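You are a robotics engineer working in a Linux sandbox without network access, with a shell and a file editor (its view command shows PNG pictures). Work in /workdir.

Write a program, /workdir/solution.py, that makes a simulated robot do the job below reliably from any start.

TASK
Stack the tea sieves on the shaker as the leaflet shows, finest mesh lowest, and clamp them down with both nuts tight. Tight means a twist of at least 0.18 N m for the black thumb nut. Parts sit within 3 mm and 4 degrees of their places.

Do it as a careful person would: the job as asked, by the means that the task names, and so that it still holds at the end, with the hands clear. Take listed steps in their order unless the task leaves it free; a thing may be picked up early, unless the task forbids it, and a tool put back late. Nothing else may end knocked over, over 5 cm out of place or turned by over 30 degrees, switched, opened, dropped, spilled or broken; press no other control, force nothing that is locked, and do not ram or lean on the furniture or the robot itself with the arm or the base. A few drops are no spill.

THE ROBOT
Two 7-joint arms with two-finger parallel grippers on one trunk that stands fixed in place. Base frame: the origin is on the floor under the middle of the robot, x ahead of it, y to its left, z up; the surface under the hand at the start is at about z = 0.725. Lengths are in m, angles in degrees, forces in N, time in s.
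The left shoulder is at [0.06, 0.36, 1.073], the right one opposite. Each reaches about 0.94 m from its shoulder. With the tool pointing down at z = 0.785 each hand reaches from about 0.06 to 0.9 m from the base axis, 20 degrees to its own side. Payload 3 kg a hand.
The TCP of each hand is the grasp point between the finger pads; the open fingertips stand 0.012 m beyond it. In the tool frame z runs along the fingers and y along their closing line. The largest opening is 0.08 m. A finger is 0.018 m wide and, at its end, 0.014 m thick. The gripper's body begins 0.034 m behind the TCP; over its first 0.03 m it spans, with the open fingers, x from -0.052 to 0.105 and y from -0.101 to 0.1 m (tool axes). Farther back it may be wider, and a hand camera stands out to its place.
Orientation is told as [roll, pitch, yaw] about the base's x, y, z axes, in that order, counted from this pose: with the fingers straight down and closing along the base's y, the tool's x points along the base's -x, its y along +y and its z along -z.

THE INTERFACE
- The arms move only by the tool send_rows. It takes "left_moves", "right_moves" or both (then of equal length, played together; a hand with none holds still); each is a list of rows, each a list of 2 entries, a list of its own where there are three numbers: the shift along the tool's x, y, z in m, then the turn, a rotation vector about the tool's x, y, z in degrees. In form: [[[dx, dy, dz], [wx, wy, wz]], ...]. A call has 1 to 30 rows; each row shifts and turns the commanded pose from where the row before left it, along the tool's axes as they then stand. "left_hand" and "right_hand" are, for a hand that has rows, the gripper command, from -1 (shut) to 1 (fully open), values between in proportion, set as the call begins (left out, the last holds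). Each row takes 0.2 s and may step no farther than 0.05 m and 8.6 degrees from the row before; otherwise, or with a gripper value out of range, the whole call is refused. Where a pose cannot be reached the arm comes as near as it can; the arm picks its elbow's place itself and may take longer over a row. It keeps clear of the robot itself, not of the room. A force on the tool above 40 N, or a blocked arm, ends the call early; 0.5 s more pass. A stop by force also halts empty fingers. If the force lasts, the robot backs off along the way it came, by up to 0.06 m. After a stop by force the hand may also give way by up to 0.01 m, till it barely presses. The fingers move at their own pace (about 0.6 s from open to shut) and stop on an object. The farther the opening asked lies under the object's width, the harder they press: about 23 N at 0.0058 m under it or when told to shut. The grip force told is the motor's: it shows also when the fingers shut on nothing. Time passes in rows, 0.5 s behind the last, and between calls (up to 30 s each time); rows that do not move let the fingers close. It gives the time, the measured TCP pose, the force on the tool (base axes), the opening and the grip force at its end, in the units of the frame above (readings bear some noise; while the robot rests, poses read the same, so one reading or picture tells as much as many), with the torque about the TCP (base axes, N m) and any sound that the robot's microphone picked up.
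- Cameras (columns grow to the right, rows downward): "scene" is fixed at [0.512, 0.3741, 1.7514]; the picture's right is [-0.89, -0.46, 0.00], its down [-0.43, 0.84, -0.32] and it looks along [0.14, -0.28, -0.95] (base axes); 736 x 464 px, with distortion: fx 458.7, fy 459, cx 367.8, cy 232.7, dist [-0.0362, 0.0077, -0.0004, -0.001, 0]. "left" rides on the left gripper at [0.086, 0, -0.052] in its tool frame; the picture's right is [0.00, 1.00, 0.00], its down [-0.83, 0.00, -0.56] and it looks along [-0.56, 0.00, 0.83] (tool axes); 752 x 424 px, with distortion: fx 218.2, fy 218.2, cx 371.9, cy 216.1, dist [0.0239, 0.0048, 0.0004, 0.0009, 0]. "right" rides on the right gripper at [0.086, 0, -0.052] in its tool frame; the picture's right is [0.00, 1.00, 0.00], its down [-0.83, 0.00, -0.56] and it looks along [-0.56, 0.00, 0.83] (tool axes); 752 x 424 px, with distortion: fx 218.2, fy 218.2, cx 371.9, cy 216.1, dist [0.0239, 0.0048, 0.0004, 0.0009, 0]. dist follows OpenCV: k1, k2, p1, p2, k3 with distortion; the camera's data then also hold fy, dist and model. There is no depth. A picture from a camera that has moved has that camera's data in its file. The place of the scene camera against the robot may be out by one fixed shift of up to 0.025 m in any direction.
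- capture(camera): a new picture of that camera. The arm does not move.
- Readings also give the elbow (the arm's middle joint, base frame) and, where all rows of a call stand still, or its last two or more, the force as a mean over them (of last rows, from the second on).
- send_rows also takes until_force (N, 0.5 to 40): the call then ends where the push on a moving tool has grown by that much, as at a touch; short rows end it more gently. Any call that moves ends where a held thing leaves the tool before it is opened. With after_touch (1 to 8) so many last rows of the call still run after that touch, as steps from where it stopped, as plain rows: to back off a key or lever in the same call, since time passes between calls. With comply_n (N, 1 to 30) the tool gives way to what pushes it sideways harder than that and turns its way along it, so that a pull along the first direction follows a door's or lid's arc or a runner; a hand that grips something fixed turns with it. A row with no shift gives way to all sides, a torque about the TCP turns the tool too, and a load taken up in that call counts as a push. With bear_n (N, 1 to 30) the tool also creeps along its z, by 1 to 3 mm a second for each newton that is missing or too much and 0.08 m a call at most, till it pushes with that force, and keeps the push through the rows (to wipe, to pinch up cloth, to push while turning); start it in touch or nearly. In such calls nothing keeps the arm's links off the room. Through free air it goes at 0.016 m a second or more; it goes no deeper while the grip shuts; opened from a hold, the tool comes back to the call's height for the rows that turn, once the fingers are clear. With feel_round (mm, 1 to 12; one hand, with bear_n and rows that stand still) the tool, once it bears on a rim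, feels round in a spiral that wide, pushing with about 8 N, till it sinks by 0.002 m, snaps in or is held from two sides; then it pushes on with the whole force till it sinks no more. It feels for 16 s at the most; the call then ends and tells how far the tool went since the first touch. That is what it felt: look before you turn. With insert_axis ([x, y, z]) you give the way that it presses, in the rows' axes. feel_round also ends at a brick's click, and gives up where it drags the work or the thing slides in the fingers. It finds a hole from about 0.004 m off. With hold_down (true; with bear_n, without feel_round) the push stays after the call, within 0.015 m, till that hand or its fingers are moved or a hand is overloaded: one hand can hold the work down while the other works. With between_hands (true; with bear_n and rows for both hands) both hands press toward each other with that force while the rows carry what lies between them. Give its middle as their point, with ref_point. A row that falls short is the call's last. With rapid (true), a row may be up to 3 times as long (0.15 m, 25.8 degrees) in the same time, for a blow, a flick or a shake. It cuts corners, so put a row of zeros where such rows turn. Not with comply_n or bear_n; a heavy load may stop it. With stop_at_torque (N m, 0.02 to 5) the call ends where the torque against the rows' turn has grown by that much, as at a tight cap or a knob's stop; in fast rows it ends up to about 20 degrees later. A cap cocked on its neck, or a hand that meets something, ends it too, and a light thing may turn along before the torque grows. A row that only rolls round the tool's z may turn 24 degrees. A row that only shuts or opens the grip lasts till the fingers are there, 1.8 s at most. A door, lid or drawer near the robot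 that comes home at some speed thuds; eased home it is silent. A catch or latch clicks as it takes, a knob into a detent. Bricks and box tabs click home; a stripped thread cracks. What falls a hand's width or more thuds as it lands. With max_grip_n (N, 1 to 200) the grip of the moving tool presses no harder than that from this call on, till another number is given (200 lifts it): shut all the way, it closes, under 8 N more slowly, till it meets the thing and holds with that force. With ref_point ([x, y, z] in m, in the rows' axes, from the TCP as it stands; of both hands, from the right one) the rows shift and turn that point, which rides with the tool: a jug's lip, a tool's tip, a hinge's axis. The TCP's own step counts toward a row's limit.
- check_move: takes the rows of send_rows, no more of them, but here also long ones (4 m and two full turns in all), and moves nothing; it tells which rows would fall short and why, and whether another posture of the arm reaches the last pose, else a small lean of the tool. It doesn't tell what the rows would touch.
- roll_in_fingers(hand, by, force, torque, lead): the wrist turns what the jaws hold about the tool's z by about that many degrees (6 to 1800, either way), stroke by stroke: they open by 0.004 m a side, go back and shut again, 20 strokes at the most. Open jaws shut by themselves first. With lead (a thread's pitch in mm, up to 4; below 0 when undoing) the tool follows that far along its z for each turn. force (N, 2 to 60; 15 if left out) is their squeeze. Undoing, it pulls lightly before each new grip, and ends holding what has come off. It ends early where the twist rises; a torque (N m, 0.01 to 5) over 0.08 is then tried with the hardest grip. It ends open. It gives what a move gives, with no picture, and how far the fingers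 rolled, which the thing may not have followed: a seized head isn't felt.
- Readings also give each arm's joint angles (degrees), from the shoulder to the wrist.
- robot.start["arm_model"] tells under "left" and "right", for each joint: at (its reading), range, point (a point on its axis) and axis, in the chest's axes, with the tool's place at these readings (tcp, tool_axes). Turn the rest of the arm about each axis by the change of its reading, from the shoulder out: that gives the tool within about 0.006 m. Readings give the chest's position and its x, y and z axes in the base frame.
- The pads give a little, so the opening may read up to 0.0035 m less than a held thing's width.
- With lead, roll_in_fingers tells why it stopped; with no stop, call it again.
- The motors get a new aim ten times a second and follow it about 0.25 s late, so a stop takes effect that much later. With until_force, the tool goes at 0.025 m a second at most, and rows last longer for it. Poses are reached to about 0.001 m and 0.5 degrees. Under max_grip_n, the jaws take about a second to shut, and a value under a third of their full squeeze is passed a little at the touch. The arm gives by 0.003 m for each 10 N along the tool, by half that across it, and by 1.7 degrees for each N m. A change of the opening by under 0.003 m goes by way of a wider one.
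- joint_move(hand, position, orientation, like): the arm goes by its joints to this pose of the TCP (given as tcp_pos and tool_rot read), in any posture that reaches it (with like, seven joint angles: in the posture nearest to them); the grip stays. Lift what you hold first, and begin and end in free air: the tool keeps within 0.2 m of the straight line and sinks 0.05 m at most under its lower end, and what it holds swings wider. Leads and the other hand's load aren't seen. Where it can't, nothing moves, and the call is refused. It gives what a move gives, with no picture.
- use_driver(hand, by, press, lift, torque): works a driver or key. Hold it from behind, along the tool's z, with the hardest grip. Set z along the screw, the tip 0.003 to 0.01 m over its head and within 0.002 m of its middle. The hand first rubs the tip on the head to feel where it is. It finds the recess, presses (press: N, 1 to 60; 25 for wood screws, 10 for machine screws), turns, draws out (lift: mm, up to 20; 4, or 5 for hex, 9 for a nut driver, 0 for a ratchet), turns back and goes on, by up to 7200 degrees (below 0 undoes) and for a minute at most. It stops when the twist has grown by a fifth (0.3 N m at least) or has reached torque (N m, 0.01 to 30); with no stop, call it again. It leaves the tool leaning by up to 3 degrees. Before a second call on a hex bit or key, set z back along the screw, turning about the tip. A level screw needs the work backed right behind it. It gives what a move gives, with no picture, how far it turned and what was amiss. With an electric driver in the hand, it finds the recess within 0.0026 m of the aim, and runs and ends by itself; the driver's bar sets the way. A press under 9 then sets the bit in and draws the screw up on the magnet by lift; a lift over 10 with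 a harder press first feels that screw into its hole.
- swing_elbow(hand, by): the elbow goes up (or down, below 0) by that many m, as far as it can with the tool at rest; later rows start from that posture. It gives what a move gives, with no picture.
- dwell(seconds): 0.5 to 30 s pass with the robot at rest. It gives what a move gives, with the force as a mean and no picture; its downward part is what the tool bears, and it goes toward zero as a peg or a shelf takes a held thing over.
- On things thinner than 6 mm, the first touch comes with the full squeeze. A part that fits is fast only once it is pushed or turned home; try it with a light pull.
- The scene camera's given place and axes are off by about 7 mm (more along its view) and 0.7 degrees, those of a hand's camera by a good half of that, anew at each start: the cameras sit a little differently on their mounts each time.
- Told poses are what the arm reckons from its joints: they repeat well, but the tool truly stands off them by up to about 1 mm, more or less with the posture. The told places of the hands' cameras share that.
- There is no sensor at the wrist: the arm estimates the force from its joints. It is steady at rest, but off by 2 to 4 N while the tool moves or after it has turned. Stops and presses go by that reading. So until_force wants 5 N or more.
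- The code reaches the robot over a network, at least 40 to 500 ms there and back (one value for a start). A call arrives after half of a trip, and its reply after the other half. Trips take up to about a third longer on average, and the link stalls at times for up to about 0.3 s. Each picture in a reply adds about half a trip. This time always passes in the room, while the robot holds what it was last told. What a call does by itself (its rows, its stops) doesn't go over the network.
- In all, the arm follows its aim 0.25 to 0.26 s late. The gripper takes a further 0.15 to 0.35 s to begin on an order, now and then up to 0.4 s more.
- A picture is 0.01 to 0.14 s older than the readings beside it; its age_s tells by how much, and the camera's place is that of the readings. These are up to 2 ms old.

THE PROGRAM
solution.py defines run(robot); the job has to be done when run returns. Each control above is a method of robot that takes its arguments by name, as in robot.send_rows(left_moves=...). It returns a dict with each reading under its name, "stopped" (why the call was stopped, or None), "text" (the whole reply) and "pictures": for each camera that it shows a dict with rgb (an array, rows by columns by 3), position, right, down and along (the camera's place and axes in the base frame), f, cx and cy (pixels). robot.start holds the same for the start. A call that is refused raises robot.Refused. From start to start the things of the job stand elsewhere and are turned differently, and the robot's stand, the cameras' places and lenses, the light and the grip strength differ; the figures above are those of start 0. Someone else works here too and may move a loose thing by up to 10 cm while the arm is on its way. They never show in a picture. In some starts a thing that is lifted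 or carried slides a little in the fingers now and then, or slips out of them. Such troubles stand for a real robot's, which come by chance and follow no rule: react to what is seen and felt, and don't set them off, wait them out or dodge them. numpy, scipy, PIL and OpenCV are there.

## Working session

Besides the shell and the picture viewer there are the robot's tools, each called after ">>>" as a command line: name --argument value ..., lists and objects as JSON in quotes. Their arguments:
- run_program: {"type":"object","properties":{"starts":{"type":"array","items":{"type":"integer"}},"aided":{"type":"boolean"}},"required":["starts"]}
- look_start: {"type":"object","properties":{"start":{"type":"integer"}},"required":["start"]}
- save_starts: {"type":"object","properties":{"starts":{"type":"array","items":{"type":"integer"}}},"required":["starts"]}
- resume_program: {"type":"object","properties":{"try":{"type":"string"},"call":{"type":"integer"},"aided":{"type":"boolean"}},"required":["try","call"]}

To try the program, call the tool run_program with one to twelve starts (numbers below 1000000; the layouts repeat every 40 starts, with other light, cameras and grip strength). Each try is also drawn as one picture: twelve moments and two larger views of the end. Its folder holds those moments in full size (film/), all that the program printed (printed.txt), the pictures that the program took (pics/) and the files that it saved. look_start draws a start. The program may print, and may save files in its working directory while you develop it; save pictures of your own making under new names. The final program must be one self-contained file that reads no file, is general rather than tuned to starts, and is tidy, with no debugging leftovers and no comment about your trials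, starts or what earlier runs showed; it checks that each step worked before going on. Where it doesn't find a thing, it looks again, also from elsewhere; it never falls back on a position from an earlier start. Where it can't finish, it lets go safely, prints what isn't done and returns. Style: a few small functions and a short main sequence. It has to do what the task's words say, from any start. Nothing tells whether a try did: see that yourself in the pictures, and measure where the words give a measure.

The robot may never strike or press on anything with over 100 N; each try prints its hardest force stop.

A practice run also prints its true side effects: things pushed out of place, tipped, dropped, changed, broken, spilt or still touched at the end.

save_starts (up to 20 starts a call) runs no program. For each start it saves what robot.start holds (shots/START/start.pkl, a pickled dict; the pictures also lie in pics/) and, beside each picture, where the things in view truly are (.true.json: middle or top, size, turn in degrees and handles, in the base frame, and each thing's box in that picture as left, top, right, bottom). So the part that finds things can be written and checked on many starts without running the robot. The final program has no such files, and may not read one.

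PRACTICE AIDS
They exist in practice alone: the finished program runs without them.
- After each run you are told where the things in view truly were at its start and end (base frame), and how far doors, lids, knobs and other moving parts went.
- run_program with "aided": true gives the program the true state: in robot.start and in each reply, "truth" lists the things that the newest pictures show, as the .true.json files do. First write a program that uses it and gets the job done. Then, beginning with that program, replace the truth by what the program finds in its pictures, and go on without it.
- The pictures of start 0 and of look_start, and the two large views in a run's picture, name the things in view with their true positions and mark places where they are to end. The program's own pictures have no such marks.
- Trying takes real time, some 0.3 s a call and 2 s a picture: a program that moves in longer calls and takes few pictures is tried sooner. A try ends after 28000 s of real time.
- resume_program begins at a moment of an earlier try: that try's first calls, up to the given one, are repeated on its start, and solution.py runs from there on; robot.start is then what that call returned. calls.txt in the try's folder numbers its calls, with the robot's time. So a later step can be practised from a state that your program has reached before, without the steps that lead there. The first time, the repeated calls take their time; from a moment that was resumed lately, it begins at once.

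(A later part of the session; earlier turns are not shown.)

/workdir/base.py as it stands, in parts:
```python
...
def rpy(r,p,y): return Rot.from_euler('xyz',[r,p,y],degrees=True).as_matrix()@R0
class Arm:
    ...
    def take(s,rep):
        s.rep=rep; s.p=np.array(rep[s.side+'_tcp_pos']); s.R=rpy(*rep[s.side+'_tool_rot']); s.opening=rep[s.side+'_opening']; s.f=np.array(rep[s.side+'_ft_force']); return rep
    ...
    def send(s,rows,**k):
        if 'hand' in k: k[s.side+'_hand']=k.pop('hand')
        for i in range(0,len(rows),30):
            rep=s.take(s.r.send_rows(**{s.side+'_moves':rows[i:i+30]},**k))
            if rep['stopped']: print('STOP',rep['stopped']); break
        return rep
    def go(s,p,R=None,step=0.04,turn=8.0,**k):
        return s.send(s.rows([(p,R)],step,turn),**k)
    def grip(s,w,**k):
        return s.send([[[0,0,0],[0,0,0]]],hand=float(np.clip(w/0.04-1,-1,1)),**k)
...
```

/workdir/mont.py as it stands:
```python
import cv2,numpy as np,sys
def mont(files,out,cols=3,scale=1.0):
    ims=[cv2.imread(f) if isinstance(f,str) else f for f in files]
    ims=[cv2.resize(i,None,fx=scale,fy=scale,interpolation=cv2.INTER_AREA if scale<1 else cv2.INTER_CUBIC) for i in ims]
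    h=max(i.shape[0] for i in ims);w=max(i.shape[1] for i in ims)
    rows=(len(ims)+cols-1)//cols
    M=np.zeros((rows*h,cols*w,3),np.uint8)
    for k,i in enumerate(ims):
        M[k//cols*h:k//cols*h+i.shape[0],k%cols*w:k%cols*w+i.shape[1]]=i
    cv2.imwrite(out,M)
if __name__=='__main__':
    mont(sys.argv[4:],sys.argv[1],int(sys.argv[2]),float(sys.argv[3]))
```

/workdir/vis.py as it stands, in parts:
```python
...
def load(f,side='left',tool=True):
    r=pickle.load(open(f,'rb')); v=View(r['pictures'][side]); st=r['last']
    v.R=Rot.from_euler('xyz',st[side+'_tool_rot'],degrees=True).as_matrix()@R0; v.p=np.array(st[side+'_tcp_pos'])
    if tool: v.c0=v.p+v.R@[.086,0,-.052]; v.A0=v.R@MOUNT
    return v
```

View /workdir/v/a.png

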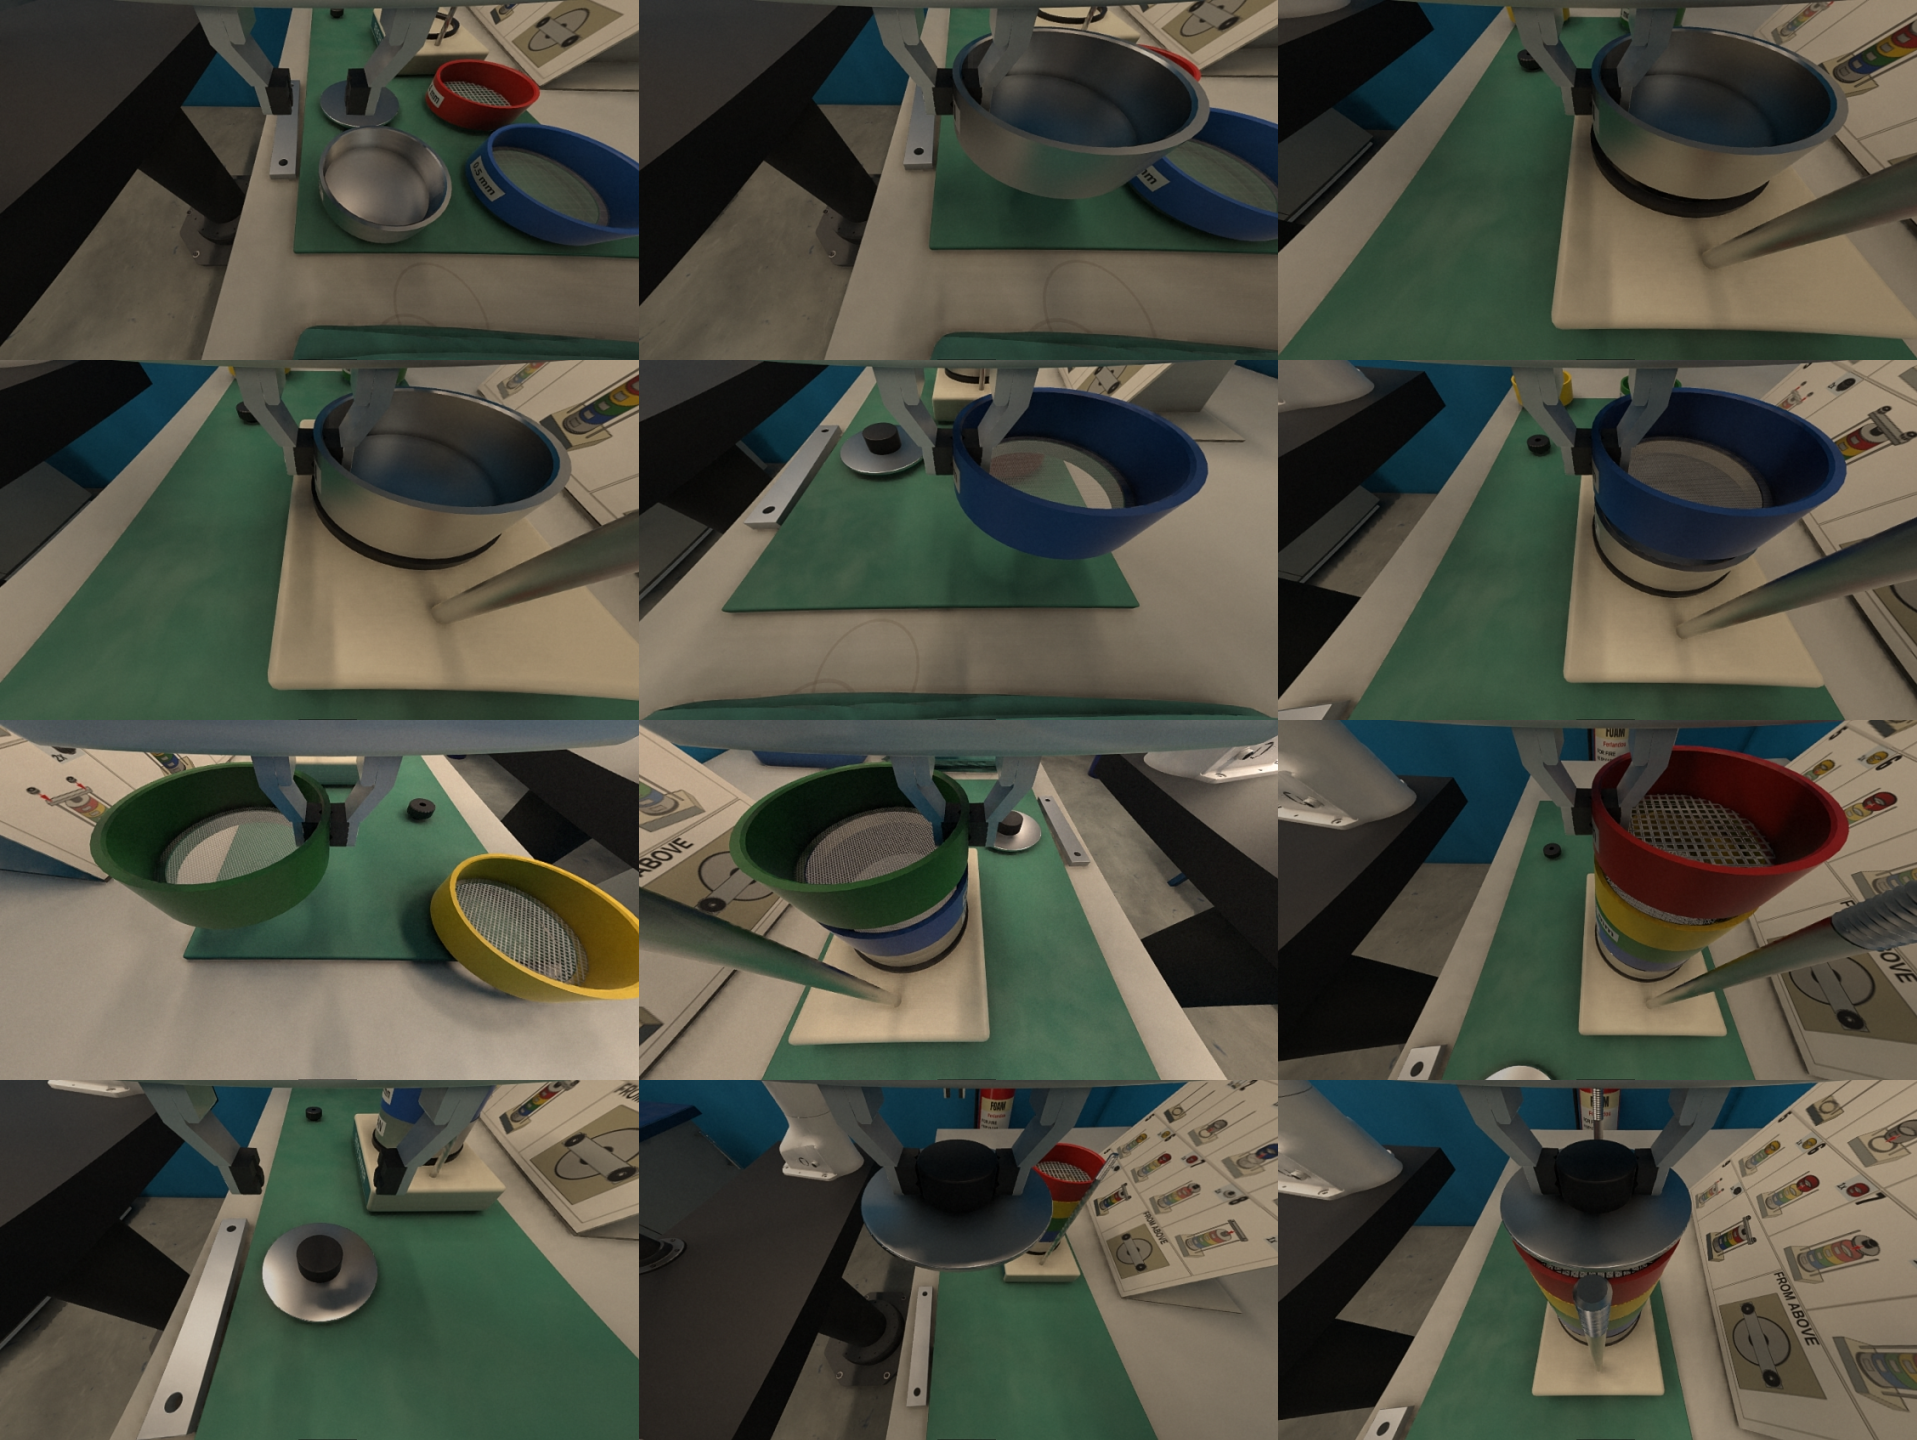

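```bash
cd /workdir; cat > solution.py <<'E'
import sys; sys.path.insert(0,'/workdir')
from base import *
Z=[[0,0,0],[0,0,0]]
def run(robot):
    print([k for k in robot.start])
    if 'left_tcp_pos' not in robot.start: robot.start=robot.dwell(seconds=0.5)
    L=Arm(robot,'left'); Rr=Arm(robot,'right')
    def tr(A,name): return [(t['centre'],t['yaw'],t['tilt'],t['foot_top_z']) for t in robot.capture(camera=A.side)['truth'] if t['name']==name]
    sh=np.array([0.6,0.04,0]); k=0
    def snap(A):
        nonlocal k
        A.send([Z]); A.snap('e%02d'%k); k+=1
    A=Rr; R=rpy(0,0,92); g=np.array([.379,-.159,.739])
    A.go([0.42,-0.1,1.02]); A.go(g+[0,0,.03],R,hand=0.25); snap(A)
    A.go(g+[0,0,0.012]); A.go(g,R,step=.003,until_force=5); print('touch',A.p,A.f)
    A.go(A.p+[0,0,.0005]); A.grip(0); print('grip',A.opening,A.p,A.f); 
    A.go(A.p+[0,0,.015],R,step=.005); snap(A); print(A.opening,tr(A,'clamp bar'))
    g=np.array([.46,.04,.747]); R=rpy(0,0,90)
    A.go(g+[0,0,.02],R,step=.02); A.go(g-[0,0,.005],R,step=.003,until_force=5); print('touch',A.p,A.f); A.grip(.05); A.go(g+[0,0,.02]); print(tr(A,'clamp bar'))
    b=tr(A,'clamp bar')[0]; g=np.array([*b[0][:2],.747]); R=rpy(0,0,b[1]%180)
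    A.go(g+[0,0,.01],R); A.go(g,R,step=.01); A.grip(0);  print('grip',A.opening,A.p,A.f)
    A.go([g[0],g[1],1.0],R); snap(A); print(tr(A,'clamp bar'))
    R=rpy(0,0,90); A.go([sh[0],sh[1],1.0],R); A.go([sh[0],sh[1],.975+.014+.003],R); snap(A); print(A.p,tr(A,'clamp bar'))
    A.go([sh[0],sh[1],.958],R,step=.003,until_force=6); print('down',A.p,A.f); snap(A); print(A.p,tr(A,'clamp bar'))
E
```

```text
(no output)
```

>>> resume_program --try "runs/008_start6" --call 137 --aided true

```text
start 6: the program ran to its end; ended at 173 s after 34 calls; force stops 2, the hardest at 40 N; side effects: sieve lid is still touched; picture: runs/009_start6/film.png
truly, at the start (base frame, m): sieve pan middle [0.475, -0.27, 0.752], turned -90.0 degrees; blue sieve middle [0.62, -0.27, 0.752], turned -90.0 degrees; green sieve middle [0.64, 0.361, 0.752], turned -63.0 degrees; yellow sieve middle [0.444, 0.383, 0.752], turned -122.0 degrees; red sieve middle [0.62, -0.14, 0.752], turned -90.0 degrees; sieve lid middle [0.475, -0.135, 0.747], turned -90.0 degrees; clamp bar middle [0.379, -0.159, 0.73], turned -88.0 degrees; black thumb nut middle [0.461, 0.215, 0.741], turned -123.0 degrees; black thumb nut middle [0.672, 0.212, 0.741], turned -167.0 degrees; shaker base middle [0.6, 0.04, 0.854], turned -90.0 degrees; sieve set board middle [0.55, 0.04, 0.729], turned -90.0 degrees; folded teal t-shirt middle [0.574, -0.519, 0.754], turned -89.0 degrees; folded teal t-shirt middle [0.591, -0.514, 0.734], turned -91.0 degrees; sieve leaflet middle [0.877, 0.108, 0.858], turned -98.0 degrees
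truly, at the end (base frame, m): sieve pan middle [0.601, 0.04, 0.788], turned -98.0 degrees; blue sieve middle [0.602, 0.04, 0.818], turned -100.0 degrees; green sieve middle [0.603, 0.04, 0.848], turned -74.0 degrees; yellow sieve middle [0.604, 0.04, 0.878], turned -134.0 degrees; red sieve middle [0.604, 0.04, 0.908], turned -101.0 degrees; sieve lid middle [0.605, 0.039, 0.933], turned -100.0 degrees; clamp bar middle [0.456, 0.038, 0.738], turned -92.0 degrees; black thumb nut middle [0.461, 0.215, 0.741], turned -123.0 degrees; black thumb nut middle [0.672, 0.212, 0.741], turned -167.0 degrees; shaker base middle [0.6, 0.04, 0.854], turned -90.0 degrees; sieve set board middle [0.55, 0.04, 0.729], turned -90.0 degrees; sieve leaflet middle [0.877, 0.108, 0.858], turned -98.0 degrees
['stopped', 'text', 't', 'left_tcp_pos', 'left_tool_rot', 'left_ft_force', 'left_ft_torque', 'left_opening', 'left_gripper_force', 'left_joint angles', 'left_elbow', 'right_tcp_pos', 'right_tool_rot', 'right_ft_force', 'right_ft_torque', 'right_opening', 'right_gripper_force', 'right_joint angles', 'right_elbow', "right joints allow a turn about the tool's z of", 'chest position', 'chest axes', 'truth', 'pictures', 'arm_model']
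STOP stopped in row 4 (right hand): the force on the tool changed by as much as was asked; the commanded pose now lies on the row's line, as far along as the tool got
touch [ 0.3794 -0.1587  0.7457] [ 0.1  0.3 -1.2]
grip 0.0276 [ 0.3794 -0.1587  0.7457] [ 0.4  0.5 -1.5]
0.0276 [([0.379, -0.159, 0.745], -88.0, 0, [0.74, 0.75])]
STOP stopped in row 2 (right hand): the force on the tool changed by as much as was asked; the commanded pose now lies on the row's line, as far along as the tool got
touch [0.4556 0.0377 0.7692] [-4.4 -1.9 -2. ]
[([0.456, 0.038, 0.738], -92.0, 0, [0.733, 0.743])]
STOP stopped in row 1 (right hand): the force on the tool passed its limit at 40 N (the readings are from after the stop); the commanded pose is now the measured one
STOP stopped in row 2 (right hand): the force on the tool passed its limit at 40 N (the readings are from after the stop); the commanded pose is now the measured one
grip 0.0 [0.4516 0.0416 0.7611] [2.5 0.7 0.5]
[([0.456, 0.038, 0.738], -92.0, 0, [0.733, 0.743])]
[0.6002 0.0395 0.9927] [([0.456, 0.038, 0.738], -92.0, 0, [0.733, 0.743])]
STOP stopped in row 12 (right hand): the force on the tool changed by as much as was asked; the commanded pose now lies on the row's line, as far along as the tool got
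down [0.6003 0.0403 0.9608] [0.3 0.7 0.8]
[0.6003 0.0403 0.9608] [([0.456, 0.038, 0.738], -92.0, 0, [0.733, 0.743])]
```

```bash
cd /workdir; sed -i 's/g=np.array(\[.46,.04,.747\])/g=np.array([.46,-.18,.747])/' solution.py; sed -i 's/A.go(\[g\[0\],g\[1\],1.0\],R); snap(A)/A.go([g[0],g[1],1.01],R); snap(A)/' solution.py
```

```text
(no output)
```

>>> resume_program --try "runs/008_start6" --call 137 --aided true

```text
start 6: the program ran to its end; ended at 173 s after 34 calls; force stops 0; side effects: sieve bar is still touched; picture: runs/010_start6/film.png
truly, at the start (base frame, m): sieve pan middle [0.475, -0.27, 0.752], turned -90.0 degrees; blue sieve middle [0.62, -0.27, 0.752], turned -90.0 degrees; green sieve middle [0.64, 0.361, 0.752], turned -63.0 degrees; yellow sieve middle [0.444, 0.383, 0.752], turned -122.0 degrees; red sieve middle [0.62, -0.14, 0.752], turned -90.0 degrees; sieve lid middle [0.475, -0.135, 0.747], turned -90.0 degrees; clamp bar middle [0.379, -0.159, 0.73], turned -88.0 degrees; black thumb nut middle [0.461, 0.215, 0.741], turned -123.0 degrees; black thumb nut middle [0.672, 0.212, 0.741], turned -167.0 degrees; shaker base middle [0.6, 0.04, 0.854], turned -90.0 degrees; sieve set board middle [0.55, 0.04, 0.729], turned -90.0 degrees; folded teal t-shirt middle [0.574, -0.519, 0.754], turned -89.0 degrees; folded teal t-shirt middle [0.591, -0.514, 0.734], turned -91.0 degrees; sieve leaflet middle [0.877, 0.108, 0.858], turned -98.0 degrees
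truly, at the end (base frame, m): sieve pan middle [0.6, 0.039, 0.788], turned -90.0 degrees; blue sieve middle [0.599, 0.04, 0.818], turned -90.0 degrees; green sieve middle [0.599, 0.04, 0.848], turned -64.0 degrees; yellow sieve middle [0.6, 0.04, 0.878], turned -123.0 degrees; red sieve middle [0.6, 0.04, 0.908], turned -90.0 degrees; sieve lid middle [0.6, 0.04, 0.933], turned -89.0 degrees; clamp bar middle [0.6, 0.041, 0.953], turned -90.0 degrees; black thumb nut middle [0.461, 0.215, 0.741], turned -123.0 degrees; black thumb nut middle [0.672, 0.212, 0.741], turned -167.0 degrees; shaker base middle [0.6, 0.04, 0.854], turned -90.0 degrees; sieve set board middle [0.55, 0.04, 0.729], turned -90.0 degrees; sieve leaflet middle [0.877, 0.108, 0.858], turned -98.0 degrees
['stopped', 'text', 't', 'left_tcp_pos', 'left_tool_rot', 'left_ft_force', 'left_ft_torque', 'left_opening', 'left_gripper_force', 'left_joint angles', 'left_elbow', 'right_tcp_pos', 'right_tool_rot', 'right_ft_force', 'right_ft_torque', 'right_opening', 'right_gripper_force', 'right_joint angles', 'right_elbow', "right joints allow a turn about the tool's z of", 'chest position', 'chest axes', 'truth', 'pictures', 'arm_model']
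STOP stopped in row 4 (right hand): the force on the tool changed by as much as was asked; the commanded pose now lies on the row's line, as far along as the tool got
touch [ 0.3793 -0.1592  0.7459] [-0.4  0.4 -1.5]
grip 0.0276 [ 0.3791 -0.1585  0.7463] [ 0.7 -0.2 -1.7]
0.0276 [([0.378, -0.159, 0.745], -88.0, 1, [0.74, 0.75])]
STOP stopped in row 6 (right hand): the force on the tool changed by as much as was asked; the commanded pose now lies on the row's line, as far along as the tool got
touch [ 0.4594 -0.1802  0.7538] [ 0.3 -1.8  1.3]
[([0.459, -0.18, 0.738], -90.0, 0, [0.733, 0.743])]
grip 0.0277 [ 0.46   -0.1799  0.7471] [ 1.2 -1.4  1.2]
[([0.458, -0.18, 1.001], -90.0, 0, [0.995, 1.006])]
[0.5998 0.0391 0.9921] [([0.599, 0.039, 0.983], -90.0, 0, [0.977, 0.989])]
STOP stopped in row 12 (right hand): the force on the tool changed by as much as was asked; the commanded pose now lies on the row's line, as far along as the tool got
down [0.5998 0.0404 0.962 ] [0.9 0.  0.4]
[0.5998 0.0404 0.962 ] [([0.6, 0.041, 0.953], -90.0, 0, [0.948, 0.958])]
```

```bash
cd /workdir; tail -4 runs/010_start6/calls.txt; cat > solution.py <<'E'
import sys; sys.path.insert(0,'/workdir')
from base import *
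Z=[[0,0,0],[0,0,0]]
def run(robot):
    if 'left_tcp_pos' not in robot.start: robot.start=robot.dwell(seconds=0.5)
    L=Arm(robot,'left'); Rr=Arm(robot,'right')
    def tr(A,name): return [(t['centre'],t['yaw'],t['tilt'],t['foot_top_z']) for t in robot.capture(camera=A.side)['truth'] if t['name']==name]
    sh=np.array([0.6,0.04,0]); k=0
    def snap(A):
        nonlocal k
        A.send([Z]); A.snap('e%02d'%k); k+=1
    A=Rr; A.grip(.05); A.go(A.p+[0,0,.06]); A.go([.4,-.4,1.05])
    A=L; R=rpy(0,0,0); g=np.array([.461,.215,.748])
    A.go(g+[0,0,.1],R,hand=.25); A.go(g,R,step=.02); A.grip(0); print(A.opening,A.p)
    A.go([.461,.215,1.01],R); snap(A); print(A.p,tr(A,'black thumb nut'))
    q=np.array([.6,.116,0])
    A.go(q+[0,0,1.01],R); A.go(q+[0,0,.995],R,step=.01); snap(A); print(A.p,tr(A,'black thumb nut'))
    A.go(q+[0,0,.98],R,step=.002,until_force=5); print('touch',A.p,A.f,tr(A,'black thumb nut')); snap(A)
    for i in range(5):
        t=time.time()
        rep=A.take(robot.roll_in_fingers(hand='left',by=1800 if i else 360,lead=1.25,torque=0.25)); print(time.time()-t,rep['text'].split('left_joint')[0],rep['text'].split('chest axes')[1],rep['stopped'],[k for k in rep if k not in robot.start]); print(tr(A,'black thumb nut')); snap(A)
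        if rep['stopped']: break
E
```

```text
168 172.4 s send_rows
169 173.2 s send_rows
170 173.2 s capture
171 173.3 s capture
```

>>> resume_program --try "runs/010_start6" --call 171 --aided true

```text
start 6: the program ran to its end; ended at 439 s after 39 calls; force stops 0; side effects: none; picture: runs/011_start6/film.png
truly, at the start (base frame, m): sieve pan middle [0.475, -0.27, 0.752], turned -90.0 degrees; blue sieve middle [0.62, -0.27, 0.752], turned -90.0 degrees; green sieve middle [0.64, 0.361, 0.752], turned -63.0 degrees; yellow sieve middle [0.444, 0.383, 0.752], turned -122.0 degrees; red sieve middle [0.62, -0.14, 0.752], turned -90.0 degrees; sieve lid middle [0.475, -0.135, 0.747], turned -90.0 degrees; clamp bar middle [0.379, -0.159, 0.73], turned -88.0 degrees; black thumb nut middle [0.461, 0.215, 0.741], turned -123.0 degrees; black thumb nut middle [0.672, 0.212, 0.741], turned -167.0 degrees; shaker base middle [0.6, 0.04, 0.854], turned -90.0 degrees; sieve set board middle [0.55, 0.04, 0.729], turned -90.0 degrees; folded teal t-shirt middle [0.574, -0.519, 0.754], turned -89.0 degrees; folded teal t-shirt middle [0.591, -0.514, 0.734], turned -91.0 degrees; sieve leaflet middle [0.877, 0.108, 0.858], turned -98.0 degrees
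truly, at the end (base frame, m): sieve pan middle [0.6, 0.039, 0.788], turned -90.0 degrees; blue sieve middle [0.599, 0.04, 0.818], turned -90.0 degrees; green sieve middle [0.599, 0.039, 0.848], turned -64.0 degrees; yellow sieve middle [0.599, 0.04, 0.878], turned -123.0 degrees; red sieve middle [0.599, 0.04, 0.908], turned -90.0 degrees; sieve lid middle [0.599, 0.04, 0.933], turned -89.0 degrees; clamp bar middle [0.599, 0.041, 0.955], turned -90.0 degrees; black thumb nut middle [0.6, 0.116, 0.962], turned -74.0 degrees; black thumb nut middle [0.672, 0.212, 0.741], turned -167.0 degrees; shaker base middle [0.6, 0.04, 0.854], turned -90.0 degrees; sieve set board middle [0.55, 0.04, 0.729], turned -90.0 degrees; sieve leaflet middle [0.877, 0.108, 0.858], turned -98.0 degrees; folded teal t-shirt middle [0.574, -0.519, 0.754], turned -89.0 degrees; folded teal t-shirt middle [0.591, -0.514, 0.734], turned -91.0 degrees
e: [0.15, -0.44, -0.18]
left_opening: 0.0483
left_gripper_force: 0.1
 : [[1.0, 0.0, 0.0], [0.0, 1.0, 0.0], [0.0, 0.0, 1.0]]
fingers rolled: 360.0
strokes: 3 None ['left_mean force', 'right_mean force', 'fingers rolled', 'strokes']
[([0.6, 0.116, 0.972], -119.0, 0, [0.964, 0.98]), ([0.672, 0.212, 0.741], -167.0, 0, [0.733, 0.749])]
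128.0069842338562 t: 279.4
left_tcp_pos: [0.6001, 0.1164, 0.979]
left_tool_rot: [-0.4, 0.2, 139.0]
left_ft_force: [-2.4, 0.4, 0.3]
left_mean force: [-2.64, 0.77, 0.35]
left_ft_torque: [0.22, -0.22, -0.15]
left_opening: 0.0479
left_gripper_force: 0.0
 : [[1.0, 0.0, 0.0], [0.0, 1.0, 0.0], [0.0, 0.0, 1.0]]
fingers rolled: 940.0
strokes: 6 None ['left_mean force', 'right_mean force', 'fingers rolled', 'strokes']
[([0.6, 0.116, 0.969], 24.0, 0, [0.961, 0.977]), ([0.672, 0.212, 0.741], -167.0, 0, [0.733, 0.749])]
153.0135760307312 t: 345.4
left_tcp_pos: [0.6002, 0.1163, 0.9767]
left_tool_rot: [0.4, 0.0, 138.3]
left_ft_force: [-1.8, 0.9, 1.4]
left_mean force: [-1.56, 0.95, 1.64]
left_ft_torque: [0.02, -0.09, -0.14]
left_opening: 0.0483
left_gripper_force: 0.0
 : [[1.0, 0.0, 0.0], [0.0, 1.0, 0.0], [0.0, 0.0, 1.0]]
fingers rolled: 900.0
strokes: 6 None ['left_mean force', 'right_mean force', 'fingers rolled', 'strokes']
[([0.6, 0.116, 0.966], -150.0, 0, [0.958, 0.974]), ([0.672, 0.212, 0.741], -167.0, 0, [0.733, 0.749])]
138.65355324745178 t: 411.0
left_tcp_pos: [0.5999, 0.1163, 0.9754]
left_tool_rot: [-0.2, 0.1, 138.0]
left_ft_force: [-2.1, 0.6, 1.0]
left_mean force: [-1.81, 0.93, 1.22]
left_ft_torque: [0.11, -0.11, -0.12]
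left_opening: 0.0471
left_gripper_force: 0.0
 : [[1.0, 0.0, 0.0], [0.0, 1.0, 0.0], [0.0, 0.0, 1.0]]
fingers rolled: 900.0
strokes: 6 None ['left_mean force', 'right_mean force', 'fingers rolled', 'strokes']
[([0.6, 0.116, 0.963], 30.0, 0, [0.955, 0.971]), ([0.672, 0.212, 0.741], -167.0, 0, [0.733, 0.749])]
65.97911381721497 t: 438.2
left_tcp_pos: [0.5998, 0.1158, 0.9756]
left_tool_rot: [0.1, 0.1, -115.8]
left_ft_force: [-2.6, -0.2, 2.3]
left_mean force: [-2.57, -0.07, 2.33]
left_ft_torque: [0.26, -0.33, -0.15]
left_opening: 0.0467
left_gripper_force: 0.2
 : [[1.0, 0.0, 0.0], [0.0, 1.0, 0.0], [0.0, 0.0, 1.0]]
fingers rolled: 126.0
strokes: 3
stopped: the twist at the wrist rose to the torque asked for the twist at the wrist rose to the torque asked for ['left_mean force', 'right_mean force', 'fingers rolled', 'strokes']
[([0.6, 0.116, 0.962], -74.0, 0, [0.954, 0.97]), ([0.672, 0.212, 0.741], -167.0, 0, [0.733, 0.749])]
```

```bash
cd /workdir; head -16 runs/011_start6/printed.txt; python3 - <<'E'
import cv2,glob,pickle,numpy as np
from mont import mont
ims=[list(pickle.load(open(f,'rb'))['pictures'].values())[0]['rgb'][::-1,::-1,::-1].copy() for f in sorted(glob.glob('runs/010_start6/e*.pkl'))+sorted(glob.glob('runs/011_start6/e*.pkl'))]
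ims=[(255*(i/255.)**.7).astype(np.uint8)[:,150:-150] for i in ims]
mont(ims[:12],'v/a.png',4,1.08)
E
```

```text
0.0312 [0.4605 0.2145 0.7478]
[0.4609 0.215  1.0108] [([0.461, 0.215, 1.0], -121.0, 1, [0.992, 1.009]), ([0.672, 0.212, 0.741], -167.0, 0, [0.733, 0.749])]
[0.5999 0.116  0.9947] [([0.6, 0.115, 0.984], -122.0, 1, [0.976, 0.993]), ([0.672, 0.212, 0.741], -167.0, 0, [0.733, 0.749])]
STOP stopped in row 8 (left hand): the force on the tool changed by as much as was asked; the commanded pose now lies on the row's line, as far along as the tool got
touch [0.5996 0.1166 0.9837] [-0.3  0.5  0.1] [([0.6, 0.116, 0.973], -121.0, 0, [0.965, 0.981]), ([0.672, 0.212, 0.741], -167.0, 0, [0.733, 0.749])]
48.10629892349243 t: 213.5
left_tcp_pos: [0.6004, 0.1163, 0.9824]
left_tool_rot: [-0.2, -0.2, 180.0]
left_ft_force: [-3.5, 0.6, 2.6]
left_mean force: [-3.05, 0.69, 2.66]
left_ft_torque: [0.15, -0.44, -0.18]
left_opening: 0.0483
left_gripper_force: 0.1
 : [[1.0, 0.0, 0.0], [0.0, 1.0, 0.0], [0.0, 0.0, 1.0]]
fingers rolled: 360.0
strokes: 3 None ['left_mean force', 'right_mean force', 'fingers rolled', 'strokes']
```

View /workdir/v/a.png

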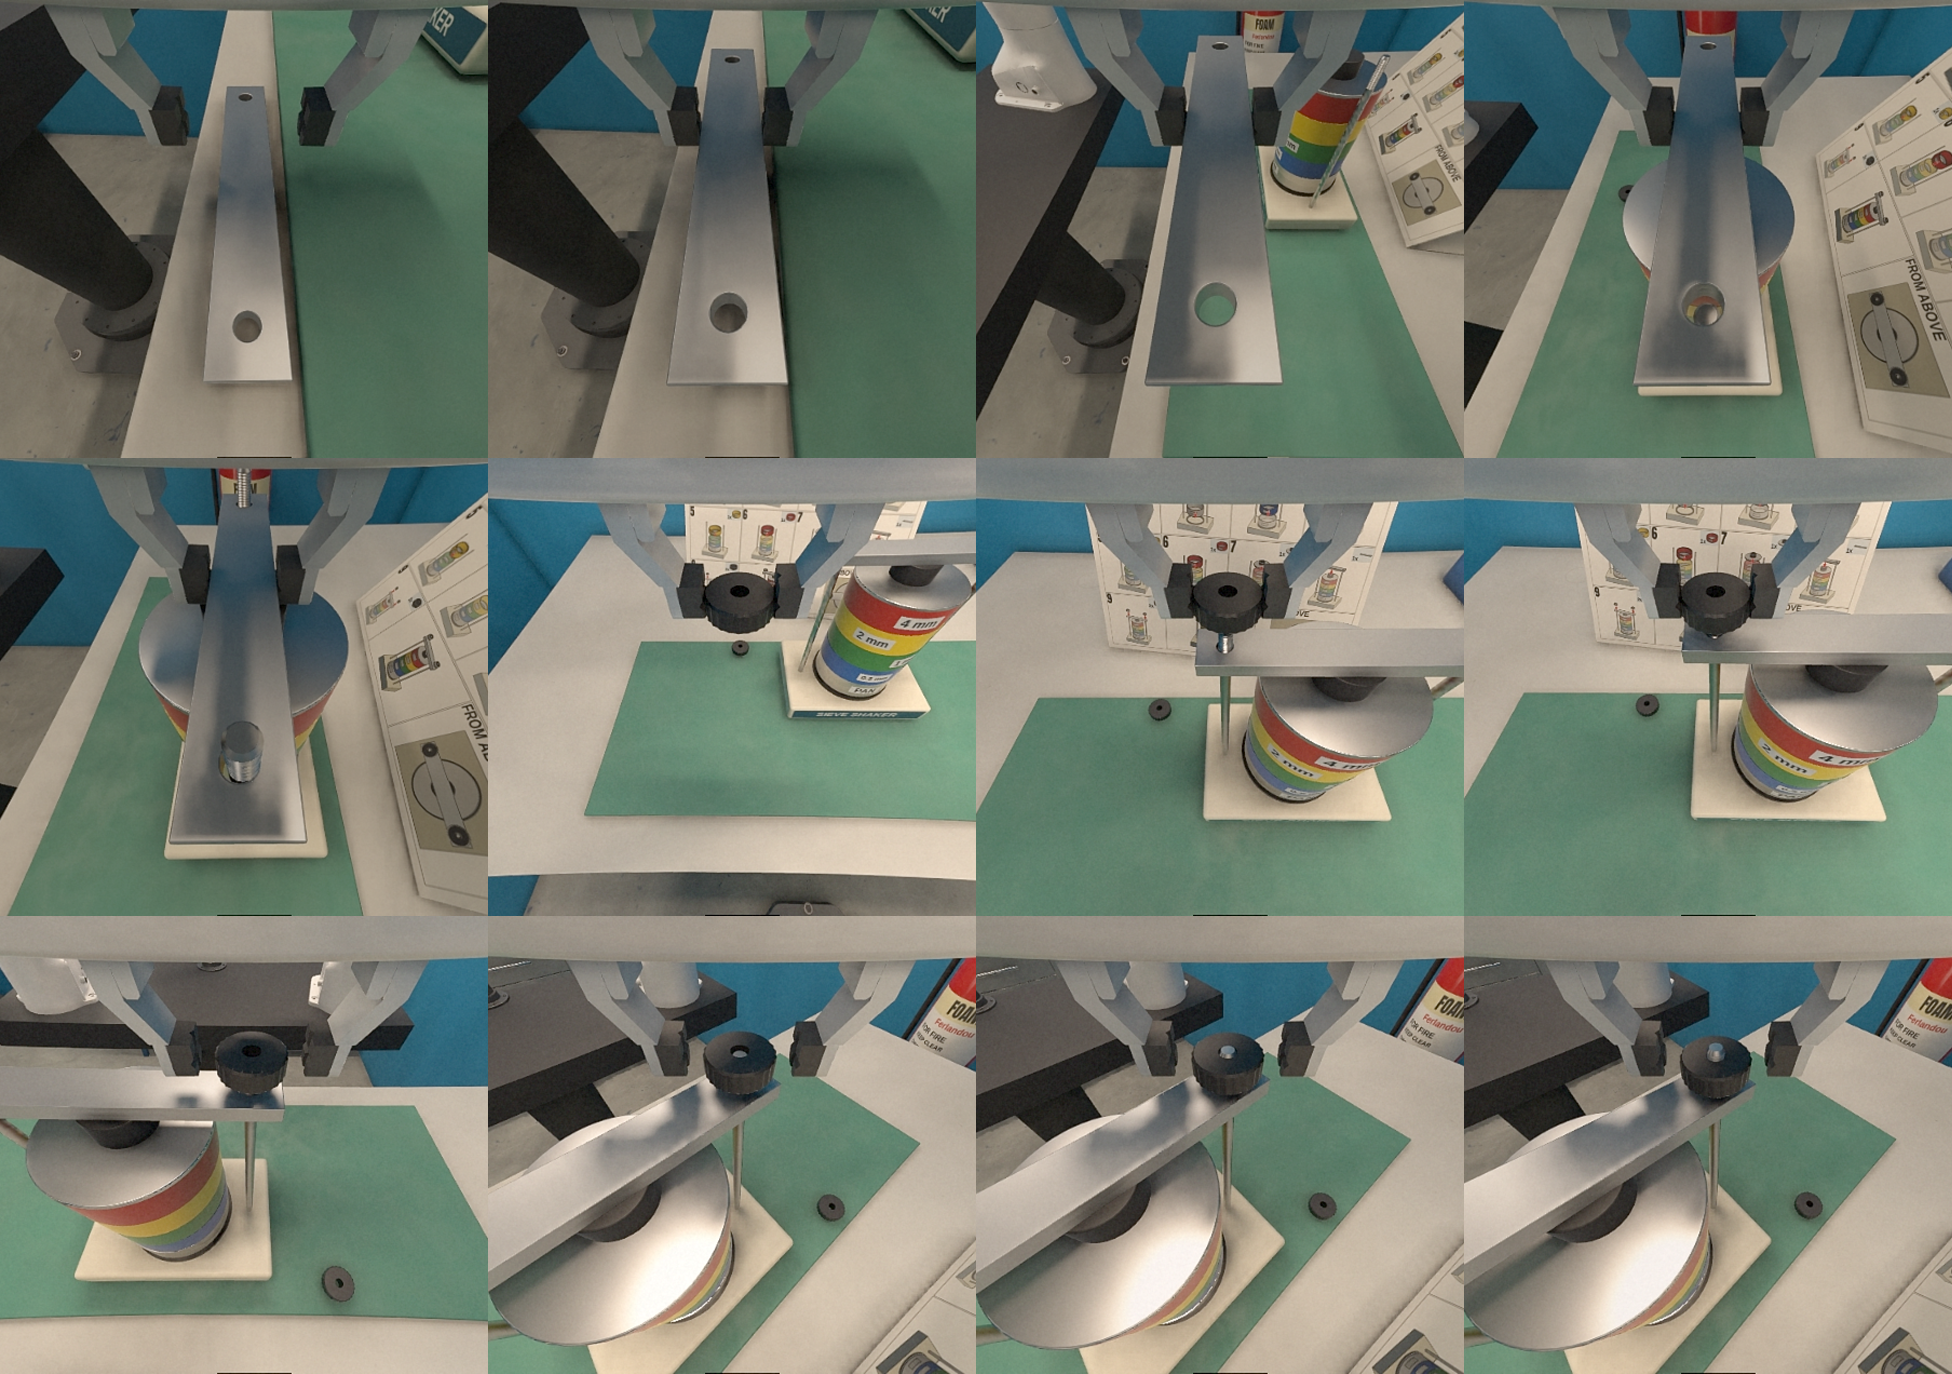

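```bash
cd /workdir; sed -n 172,196p runs/011_start6/calls.txt; cat > solution.py <<'E'
import sys; sys.path.insert(0,'/workdir')
from base import *
Z=[[0,0,0],[0,0,0]]
def run(robot):
    if 'left_tcp_pos' not in robot.start: robot.start=robot.dwell(seconds=0.5)
    L=Arm(robot,'left'); Rr=Arm(robot,'right')
    def tr(A,name): return [(t['centre'],t['yaw'],t['tilt'],t['foot_top_z']) for t in robot.capture(camera=A.side)['truth'] if t['name'] in name]
    N=('black thumb nut','clamp bar')
    A=L; t0=time.time()
    def st(s): print(s,'t %.1f real %.0f'%(A.rep['t'],time.time()-t0),A.p,A.rep['left_tool_rot'],A.opening,A.f,A.rep['left_ft_torque'],A.rep['left_joint angles'][6])
    def turn(deg,lead,**k):
        n=int(np.ceil(abs(deg)/23.9)); return A.send([Z]+[[[0,0,lead*deg/360/n],[0,0,deg/n]]]*n,**k)
    turn(170,.00125,hand=-1,stop_at_torque=.1); st('in')
    for i in range(7):
        turn(-240,0,hand=0.05); st('back')
        turn(240,.00125,hand=-1,stop_at_torque=.1); st('in')
        if i in (0,3,6): print(tr(A,N))
    turn(-100,0,hand=0.05); A.go([.6,.116,1.01],rpy(0,0,0)); A.go([.672,.212,1.01],hand=.25); g=np.array([.672,.212,.748])
    A.go(g+[0,0,.1],rpy(0,0,0),hand=.25) if 0 else None
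    R=rpy(0,0,-90); A.go([.672,.26,1.01],R); A.go([.672,.26,.8],R); A.go(g+[0,0,.03],R); A.go(g,R,step=.02); A.grip(0); st('nut2')
    A.go(g+[0,.02,.03],R); A.go([.672,.23,1.02],R); A.go([.6,-.036,1.02],rpy(0,0,0)); A.go([.6,-.036,.996],rpy(0,0,0),step=.01); print(tr(A,N))
E
```

```text
172 174.5 s send_rows
173 175.4 s send_rows
174 178.6 s send_rows
175 181.6 s send_rows
176 183.1 s send_rows
177 184.3 s send_rows
178 186.2 s send_rows
179 187.0 s send_rows
180 187.1 s capture
181 187.2 s capture
182 188.8 s send_rows
183 189.7 s send_rows
184 190.5 s send_rows
185 190.6 s capture
186 190.7 s capture
187 192.9 s send_rows
188 192.9 s capture
189 193.7 s send_rows
190 193.8 s capture
191 213.5 s roll_in_fingers
192 213.5 s capture
193 214.3 s send_rows
194 214.4 s capture
195 279.4 s roll_in_fingers
196 279.5 s capture
```

>>> resume_program --try "runs/011_start6" --call 189 --aided true

```text
start 6: the program ran to its end; ended at 253 s after 31 calls; force stops 0; side effects: none; picture: runs/012_start6/film.png
truly, at the start (base frame, m): sieve pan middle [0.475, -0.27, 0.752], turned -90.0 degrees; blue sieve middle [0.62, -0.27, 0.752], turned -90.0 degrees; green sieve middle [0.64, 0.361, 0.752], turned -63.0 degrees; yellow sieve middle [0.444, 0.383, 0.752], turned -122.0 degrees; red sieve middle [0.62, -0.14, 0.752], turned -90.0 degrees; sieve lid middle [0.475, -0.135, 0.747], turned -90.0 degrees; clamp bar middle [0.379, -0.159, 0.73], turned -88.0 degrees; black thumb nut middle [0.461, 0.215, 0.741], turned -123.0 degrees; black thumb nut middle [0.672, 0.212, 0.741], turned -167.0 degrees; shaker base middle [0.6, 0.04, 0.854], turned -90.0 degrees; sieve set board middle [0.55, 0.04, 0.729], turned -90.0 degrees; folded teal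 t-shirt middle [0.574, -0.519, 0.754], turned -89.0 degrees; folded teal t-shirt middle [0.591, -0.514, 0.734], turned -91.0 degrees; sieve leaflet middle [0.877, 0.108, 0.858], turned -98.0 degrees
truly, at the end (base frame, m): sieve pan middle [0.599, 0.039, 0.788], turned -90.0 degrees; blue sieve middle [0.599, 0.04, 0.818], turned -90.0 degrees; green sieve middle [0.599, 0.04, 0.848], turned -63.0 degrees; yellow sieve middle [0.599, 0.04, 0.878], turned -123.0 degrees; red sieve middle [0.599, 0.04, 0.908], turned -90.0 degrees; sieve lid middle [0.599, 0.04, 0.933], turned -89.0 degrees; clamp bar middle [0.599, 0.04, 0.953], turned -90.0 degrees; black thumb nut middle [0.599, 0.116, 0.971], turned -150.0 degrees; black thumb nut middle [0.672, 0.212, 0.741], turned -167.0 degrees; shaker base middle [0.599, 0.04, 0.854], turned -90.0 degrees; sieve set board middle [0.55, 0.04, 0.729], turned -90.0 degrees; sieve leaflet middle [0.877, 0.108, 0.858], turned -98.0 degrees; folded teal t-shirt middle [0.574, -0.519, 0.754], turned -89.0 degrees; folded teal t-shirt middle [0.591, -0.514, 0.734], turned -91.0 degrees
162 0.9796] [0.0, 0.2, 137.4] 0.03 [-0.6  0.8  0.3] [0.02, -0.08, 0.06] 118.7
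back t 208.1 real 30 [0.6002 0.1161 0.9796] [0.1, 0.2, 138.0] 0.0422 [-1.4  1.2  0.3] [-0.08, -0.26, -0.04] 118.8
STOP stopped in row 2 (left hand): the torque grew by the amount asked; the commanded pose is now the measured one
in t 209.7 real 34 [0.6003 0.1162 0.9796] [0.0, 0.2, 129.8] 0.03 [ 0.2 -1.5 -0.8] [0.11, 0.04, 0.08] 110.9
back t 211.3 real 36 [0.6005 0.1164 0.9794] [0.1, 0.3, 138.1] 0.0422 [-0.3 -0.3  0.1] [0.04, 0.12, 0.09] 118.7
in t 214.7 real 45 [0.6002 0.1169 0.9786] [0.0, -0.1, -101.9] 0.0306 [-3.8  1.8  1.8] [0.22, -0.31, -0.26] -117.9
[([0.599, 0.04, 0.953], -90.0, 0, [0.948, 0.958]), ([0.6, 0.116, 0.972], 108.0, 0, [0.964, 0.98]), ([0.672, 0.212, 0.741], -167.0, 0, [0.733, 0.749])]
back t 219.0 real 51 [0.6003 0.1164 0.9779] [0.0, 0.2, 138.0] 0.0416 [ 0.2  0.3 -0.9] [0.09, -0.14, -0.12] 118.7
STOP stopped in row 3 (left hand): the torque grew by the amount asked; the commanded pose is now the measured one
in t 220.4 real 56 [0.5997 0.1166 0.9781] [-0.1, 0.0, 135.7] 0.03 [0.2 3.  2. ] [-0.2, 0.21, 0.22] 116.5
back t 221.8 real 60 [0.5998 0.1166 0.978 ] [-0.1, 0.0, 137.9] 0.0422 [ 1.3 -1.1  0.5] [0.01, 0.18, 0.14] 118.7
in t 225.5 real 72 [0.5999 0.1168 0.9771] [0.0, -0.1, -102.2] 0.03 [-6.7  4.6  2.6] [0.25, -0.48, -0.17] -116.3
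back t 229.8 real 78 [0.6002 0.1156 0.9767] [-0.2, 0.1, 137.9] 0.0422 [-0.8  1.1 -1.8] [-0.08, 0.02, -0.14] 118.9
STOP stopped in row 2 (left hand): the torque grew by the amount asked; the commanded pose is now the measured one
in t 231.2 real 81 [0.6002 0.1161 0.9766] [-0.1, 0.0, 136.6] 0.031 [-2.4  0.2  3. ] [0.01, -0.05, -0.02] 117.5
[([0.599, 0.04, 0.953], -90.0, 0, [0.948, 0.958]), ([0.599, 0.116, 0.971], -141.0, 0, [0.963, 0.979]), ([0.672, 0.212, 0.741], -167.0, 0, [0.733, 0.749])]
STOP stopped in row 2 (left hand): the arm was blocked (forearm on something outside); the commanded pose is now the measured one
STOP stopped in row 2 (left hand): the arm was blocked (forearm on something outside); the commanded pose is now the measured one
nut2 t 246.3 real 107 [0.6806 0.2577 0.8062] [2.0, -0.9, -88.5] 0.0 [-4.7  0.1  3.6] [0.32, -0.43, -0.02] -119.9
STOP stopped in row 1 (left hand): the arm was blocked (forearm on something outside); the commanded pose is now the measured one
[([0.599, 0.04, 0.953], -90.0, 0, [0.948, 0.958]), ([0.599, 0.116, 0.971], -150.0, 0, [0.963, 0.979]), ([0.672, 0.212, 0.741], -167.0, 0, [0.733, 0.749])]
```

```bash
cd /workdir; cat runs/012_start6/printed.txt; tail -3 runs/012_start6/calls.txt
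```

```text
STOP stopped in row 3 (left hand): the torque grew by the amount asked; the commanded pose is now the measured one
in t 194.8 real 3 [0.5997 0.1165 0.98  ] [0.0, 0.0, -7.6] 0.0312 [ 0.3 -1.  -2.1] [0.17, -0.04, -0.08] 13.5
back t 198.9 real 8 [0.5999 0.1159 0.981 ] [-0.1, 0.1, 137.2] 0.0422 [ 0.9 -0.6 -2.2] [0.03, -0.02, 0.19] 118.6
in t 202.2 real 18 [0.6001 0.1162 0.9799] [-0.2, 0.0, -102.6] 0.031 [-4.8  1.4  3. ] [0.23, -0.37, -0.26] -116.8
[([0.599, 0.04, 0.953], -90.0, 0, [0.948, 0.958]), ([0.6, 0.116, 0.973], -4.0, 0, [0.964, 0.981]), ([0.672, 0.212, 0.741], -167.0, 0, [0.733, 0.749])]
back t 205.5 real 23 [0.5999 0.1161 0.9798] [0.0, 0.2, 137.7] 0.042 [ 0.8  0.1 -0.1] [-0.12, 0.14, -0.1] 119.0
STOP stopped in row 2 (left hand): the torque grew by the amount asked; the commanded pose is now the measured one
in t 206.7 real 28 [0.6003 0.1162 0.9796] [0.0, 0.2, 137.4] 0.03 [-0.6  0.8  0.3] [0.02, -0.08, 0.06] 118.7
back t 208.1 real 30 [0.6002 0.1161 0.9796] [0.1, 0.2, 138.0] 0.0422 [-1.4  1.2  0.3] [-0.08, -0.26, -0.04] 118.8
STOP stopped in row 2 (left hand): the torque grew by the amount asked; the commanded pose is now the measured one
in t 209.7 real 34 [0.6003 0.1162 0.9796] [0.0, 0.2, 129.8] 0.03 [ 0.2 -1.5 -0.8] [0.11, 0.04, 0.08] 110.9
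back t 211.3 real 36 [0.6005 0.1164 0.9794] [0.1, 0.3, 138.1] 0.0422 [-0.3 -0.3  0.1] [0.04, 0.12, 0.09] 118.7
in t 214.7 real 45 [0.6002 0.1169 0.9786] [0.0, -0.1, -101.9] 0.0306 [-3.8  1.8  1.8] [0.22, -0.31, -0.26] -117.9
[([0.599, 0.04, 0.953], -90.0, 0, [0.948, 0.958]), ([0.6, 0.116, 0.972], 108.0, 0, [0.964, 0.98]), ([0.672, 0.212, 0.741], -167.0, 0, [0.733, 0.749])]
back t 219.0 real 51 [0.6003 0.1164 0.9779] [0.0, 0.2, 138.0] 0.0416 [ 0.2  0.3 -0.9] [0.09, -0.14, -0.12] 118.7
STOP stopped in row 3 (left hand): the torque grew by the amount asked; the commanded pose is now the measured one
in t 220.4 real 56 [0.5997 0.1166 0.9781] [-0.1, 0.0, 135.7] 0.03 [0.2 3.  2. ] [-0.2, 0.21, 0.22] 116.5
back t 221.8 real 60 [0.5998 0.1166 0.978 ] [-0.1, 0.0, 137.9] 0.0422 [ 1.3 -1.1  0.5] [0.01, 0.18, 0.14] 118.7
in t 225.5 real 72 [0.5999 0.1168 0.9771] [0.0, -0.1, -102.2] 0.03 [-6.7  4.6  2.6] [0.25, -0.48, -0.17] -116.3
back t 229.8 real 78 [0.6002 0.1156 0.9767] [-0.2, 0.1, 137.9] 0.0422 [-0.8  1.1 -1.8] [-0.08, 0.02, -0.14] 118.9
STOP stopped in row 2 (left hand): the torque grew by the amount asked; the commanded pose is now the measured one
in t 231.2 real 81 [0.6002 0.1161 0.9766] [-0.1, 0.0, 136.6] 0.031 [-2.4  0.2  3. ] [0.01, -0.05, -0.02] 117.5
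[([0.599, 0.04, 0.953], -90.0, 0, [0.948, 0.958]), ([0.599, 0.116, 0.971], -141.0, 0, [0.963, 0.979]), ([0.672, 0.212, 0.741], -167.0, 0, [0.733, 0.749])]
STOP stopped in row 2 (left hand): the arm was blocked (forearm on something outside); the commanded pose is now the measured one
STOP stopped in row 2 (left hand): the arm was blocked (forearm on something outside); the commanded pose is now the measured one
nut2 t 246.3 real 107 [0.6806 0.2577 0.8062] [2.0, -0.9, -88.5] 0.0 [-4.7  0.1  3.6] [0.32, -0.43, -0.02] -119.9
STOP stopped in row 1 (left hand): the arm was blocked (forearm on something outside); the commanded pose is now the measured one
[([0.599, 0.04, 0.953], -90.0, 0, [0.948, 0.958]), ([0.599, 0.116, 0.971], -150.0, 0, [0.963, 0.979]), ([0.672, 0.212, 0.741], -167.0, 0, [0.733, 0.749])]
218 251.9 s send_rows
219 253.1 s send_rows
220 253.1 s capture
```

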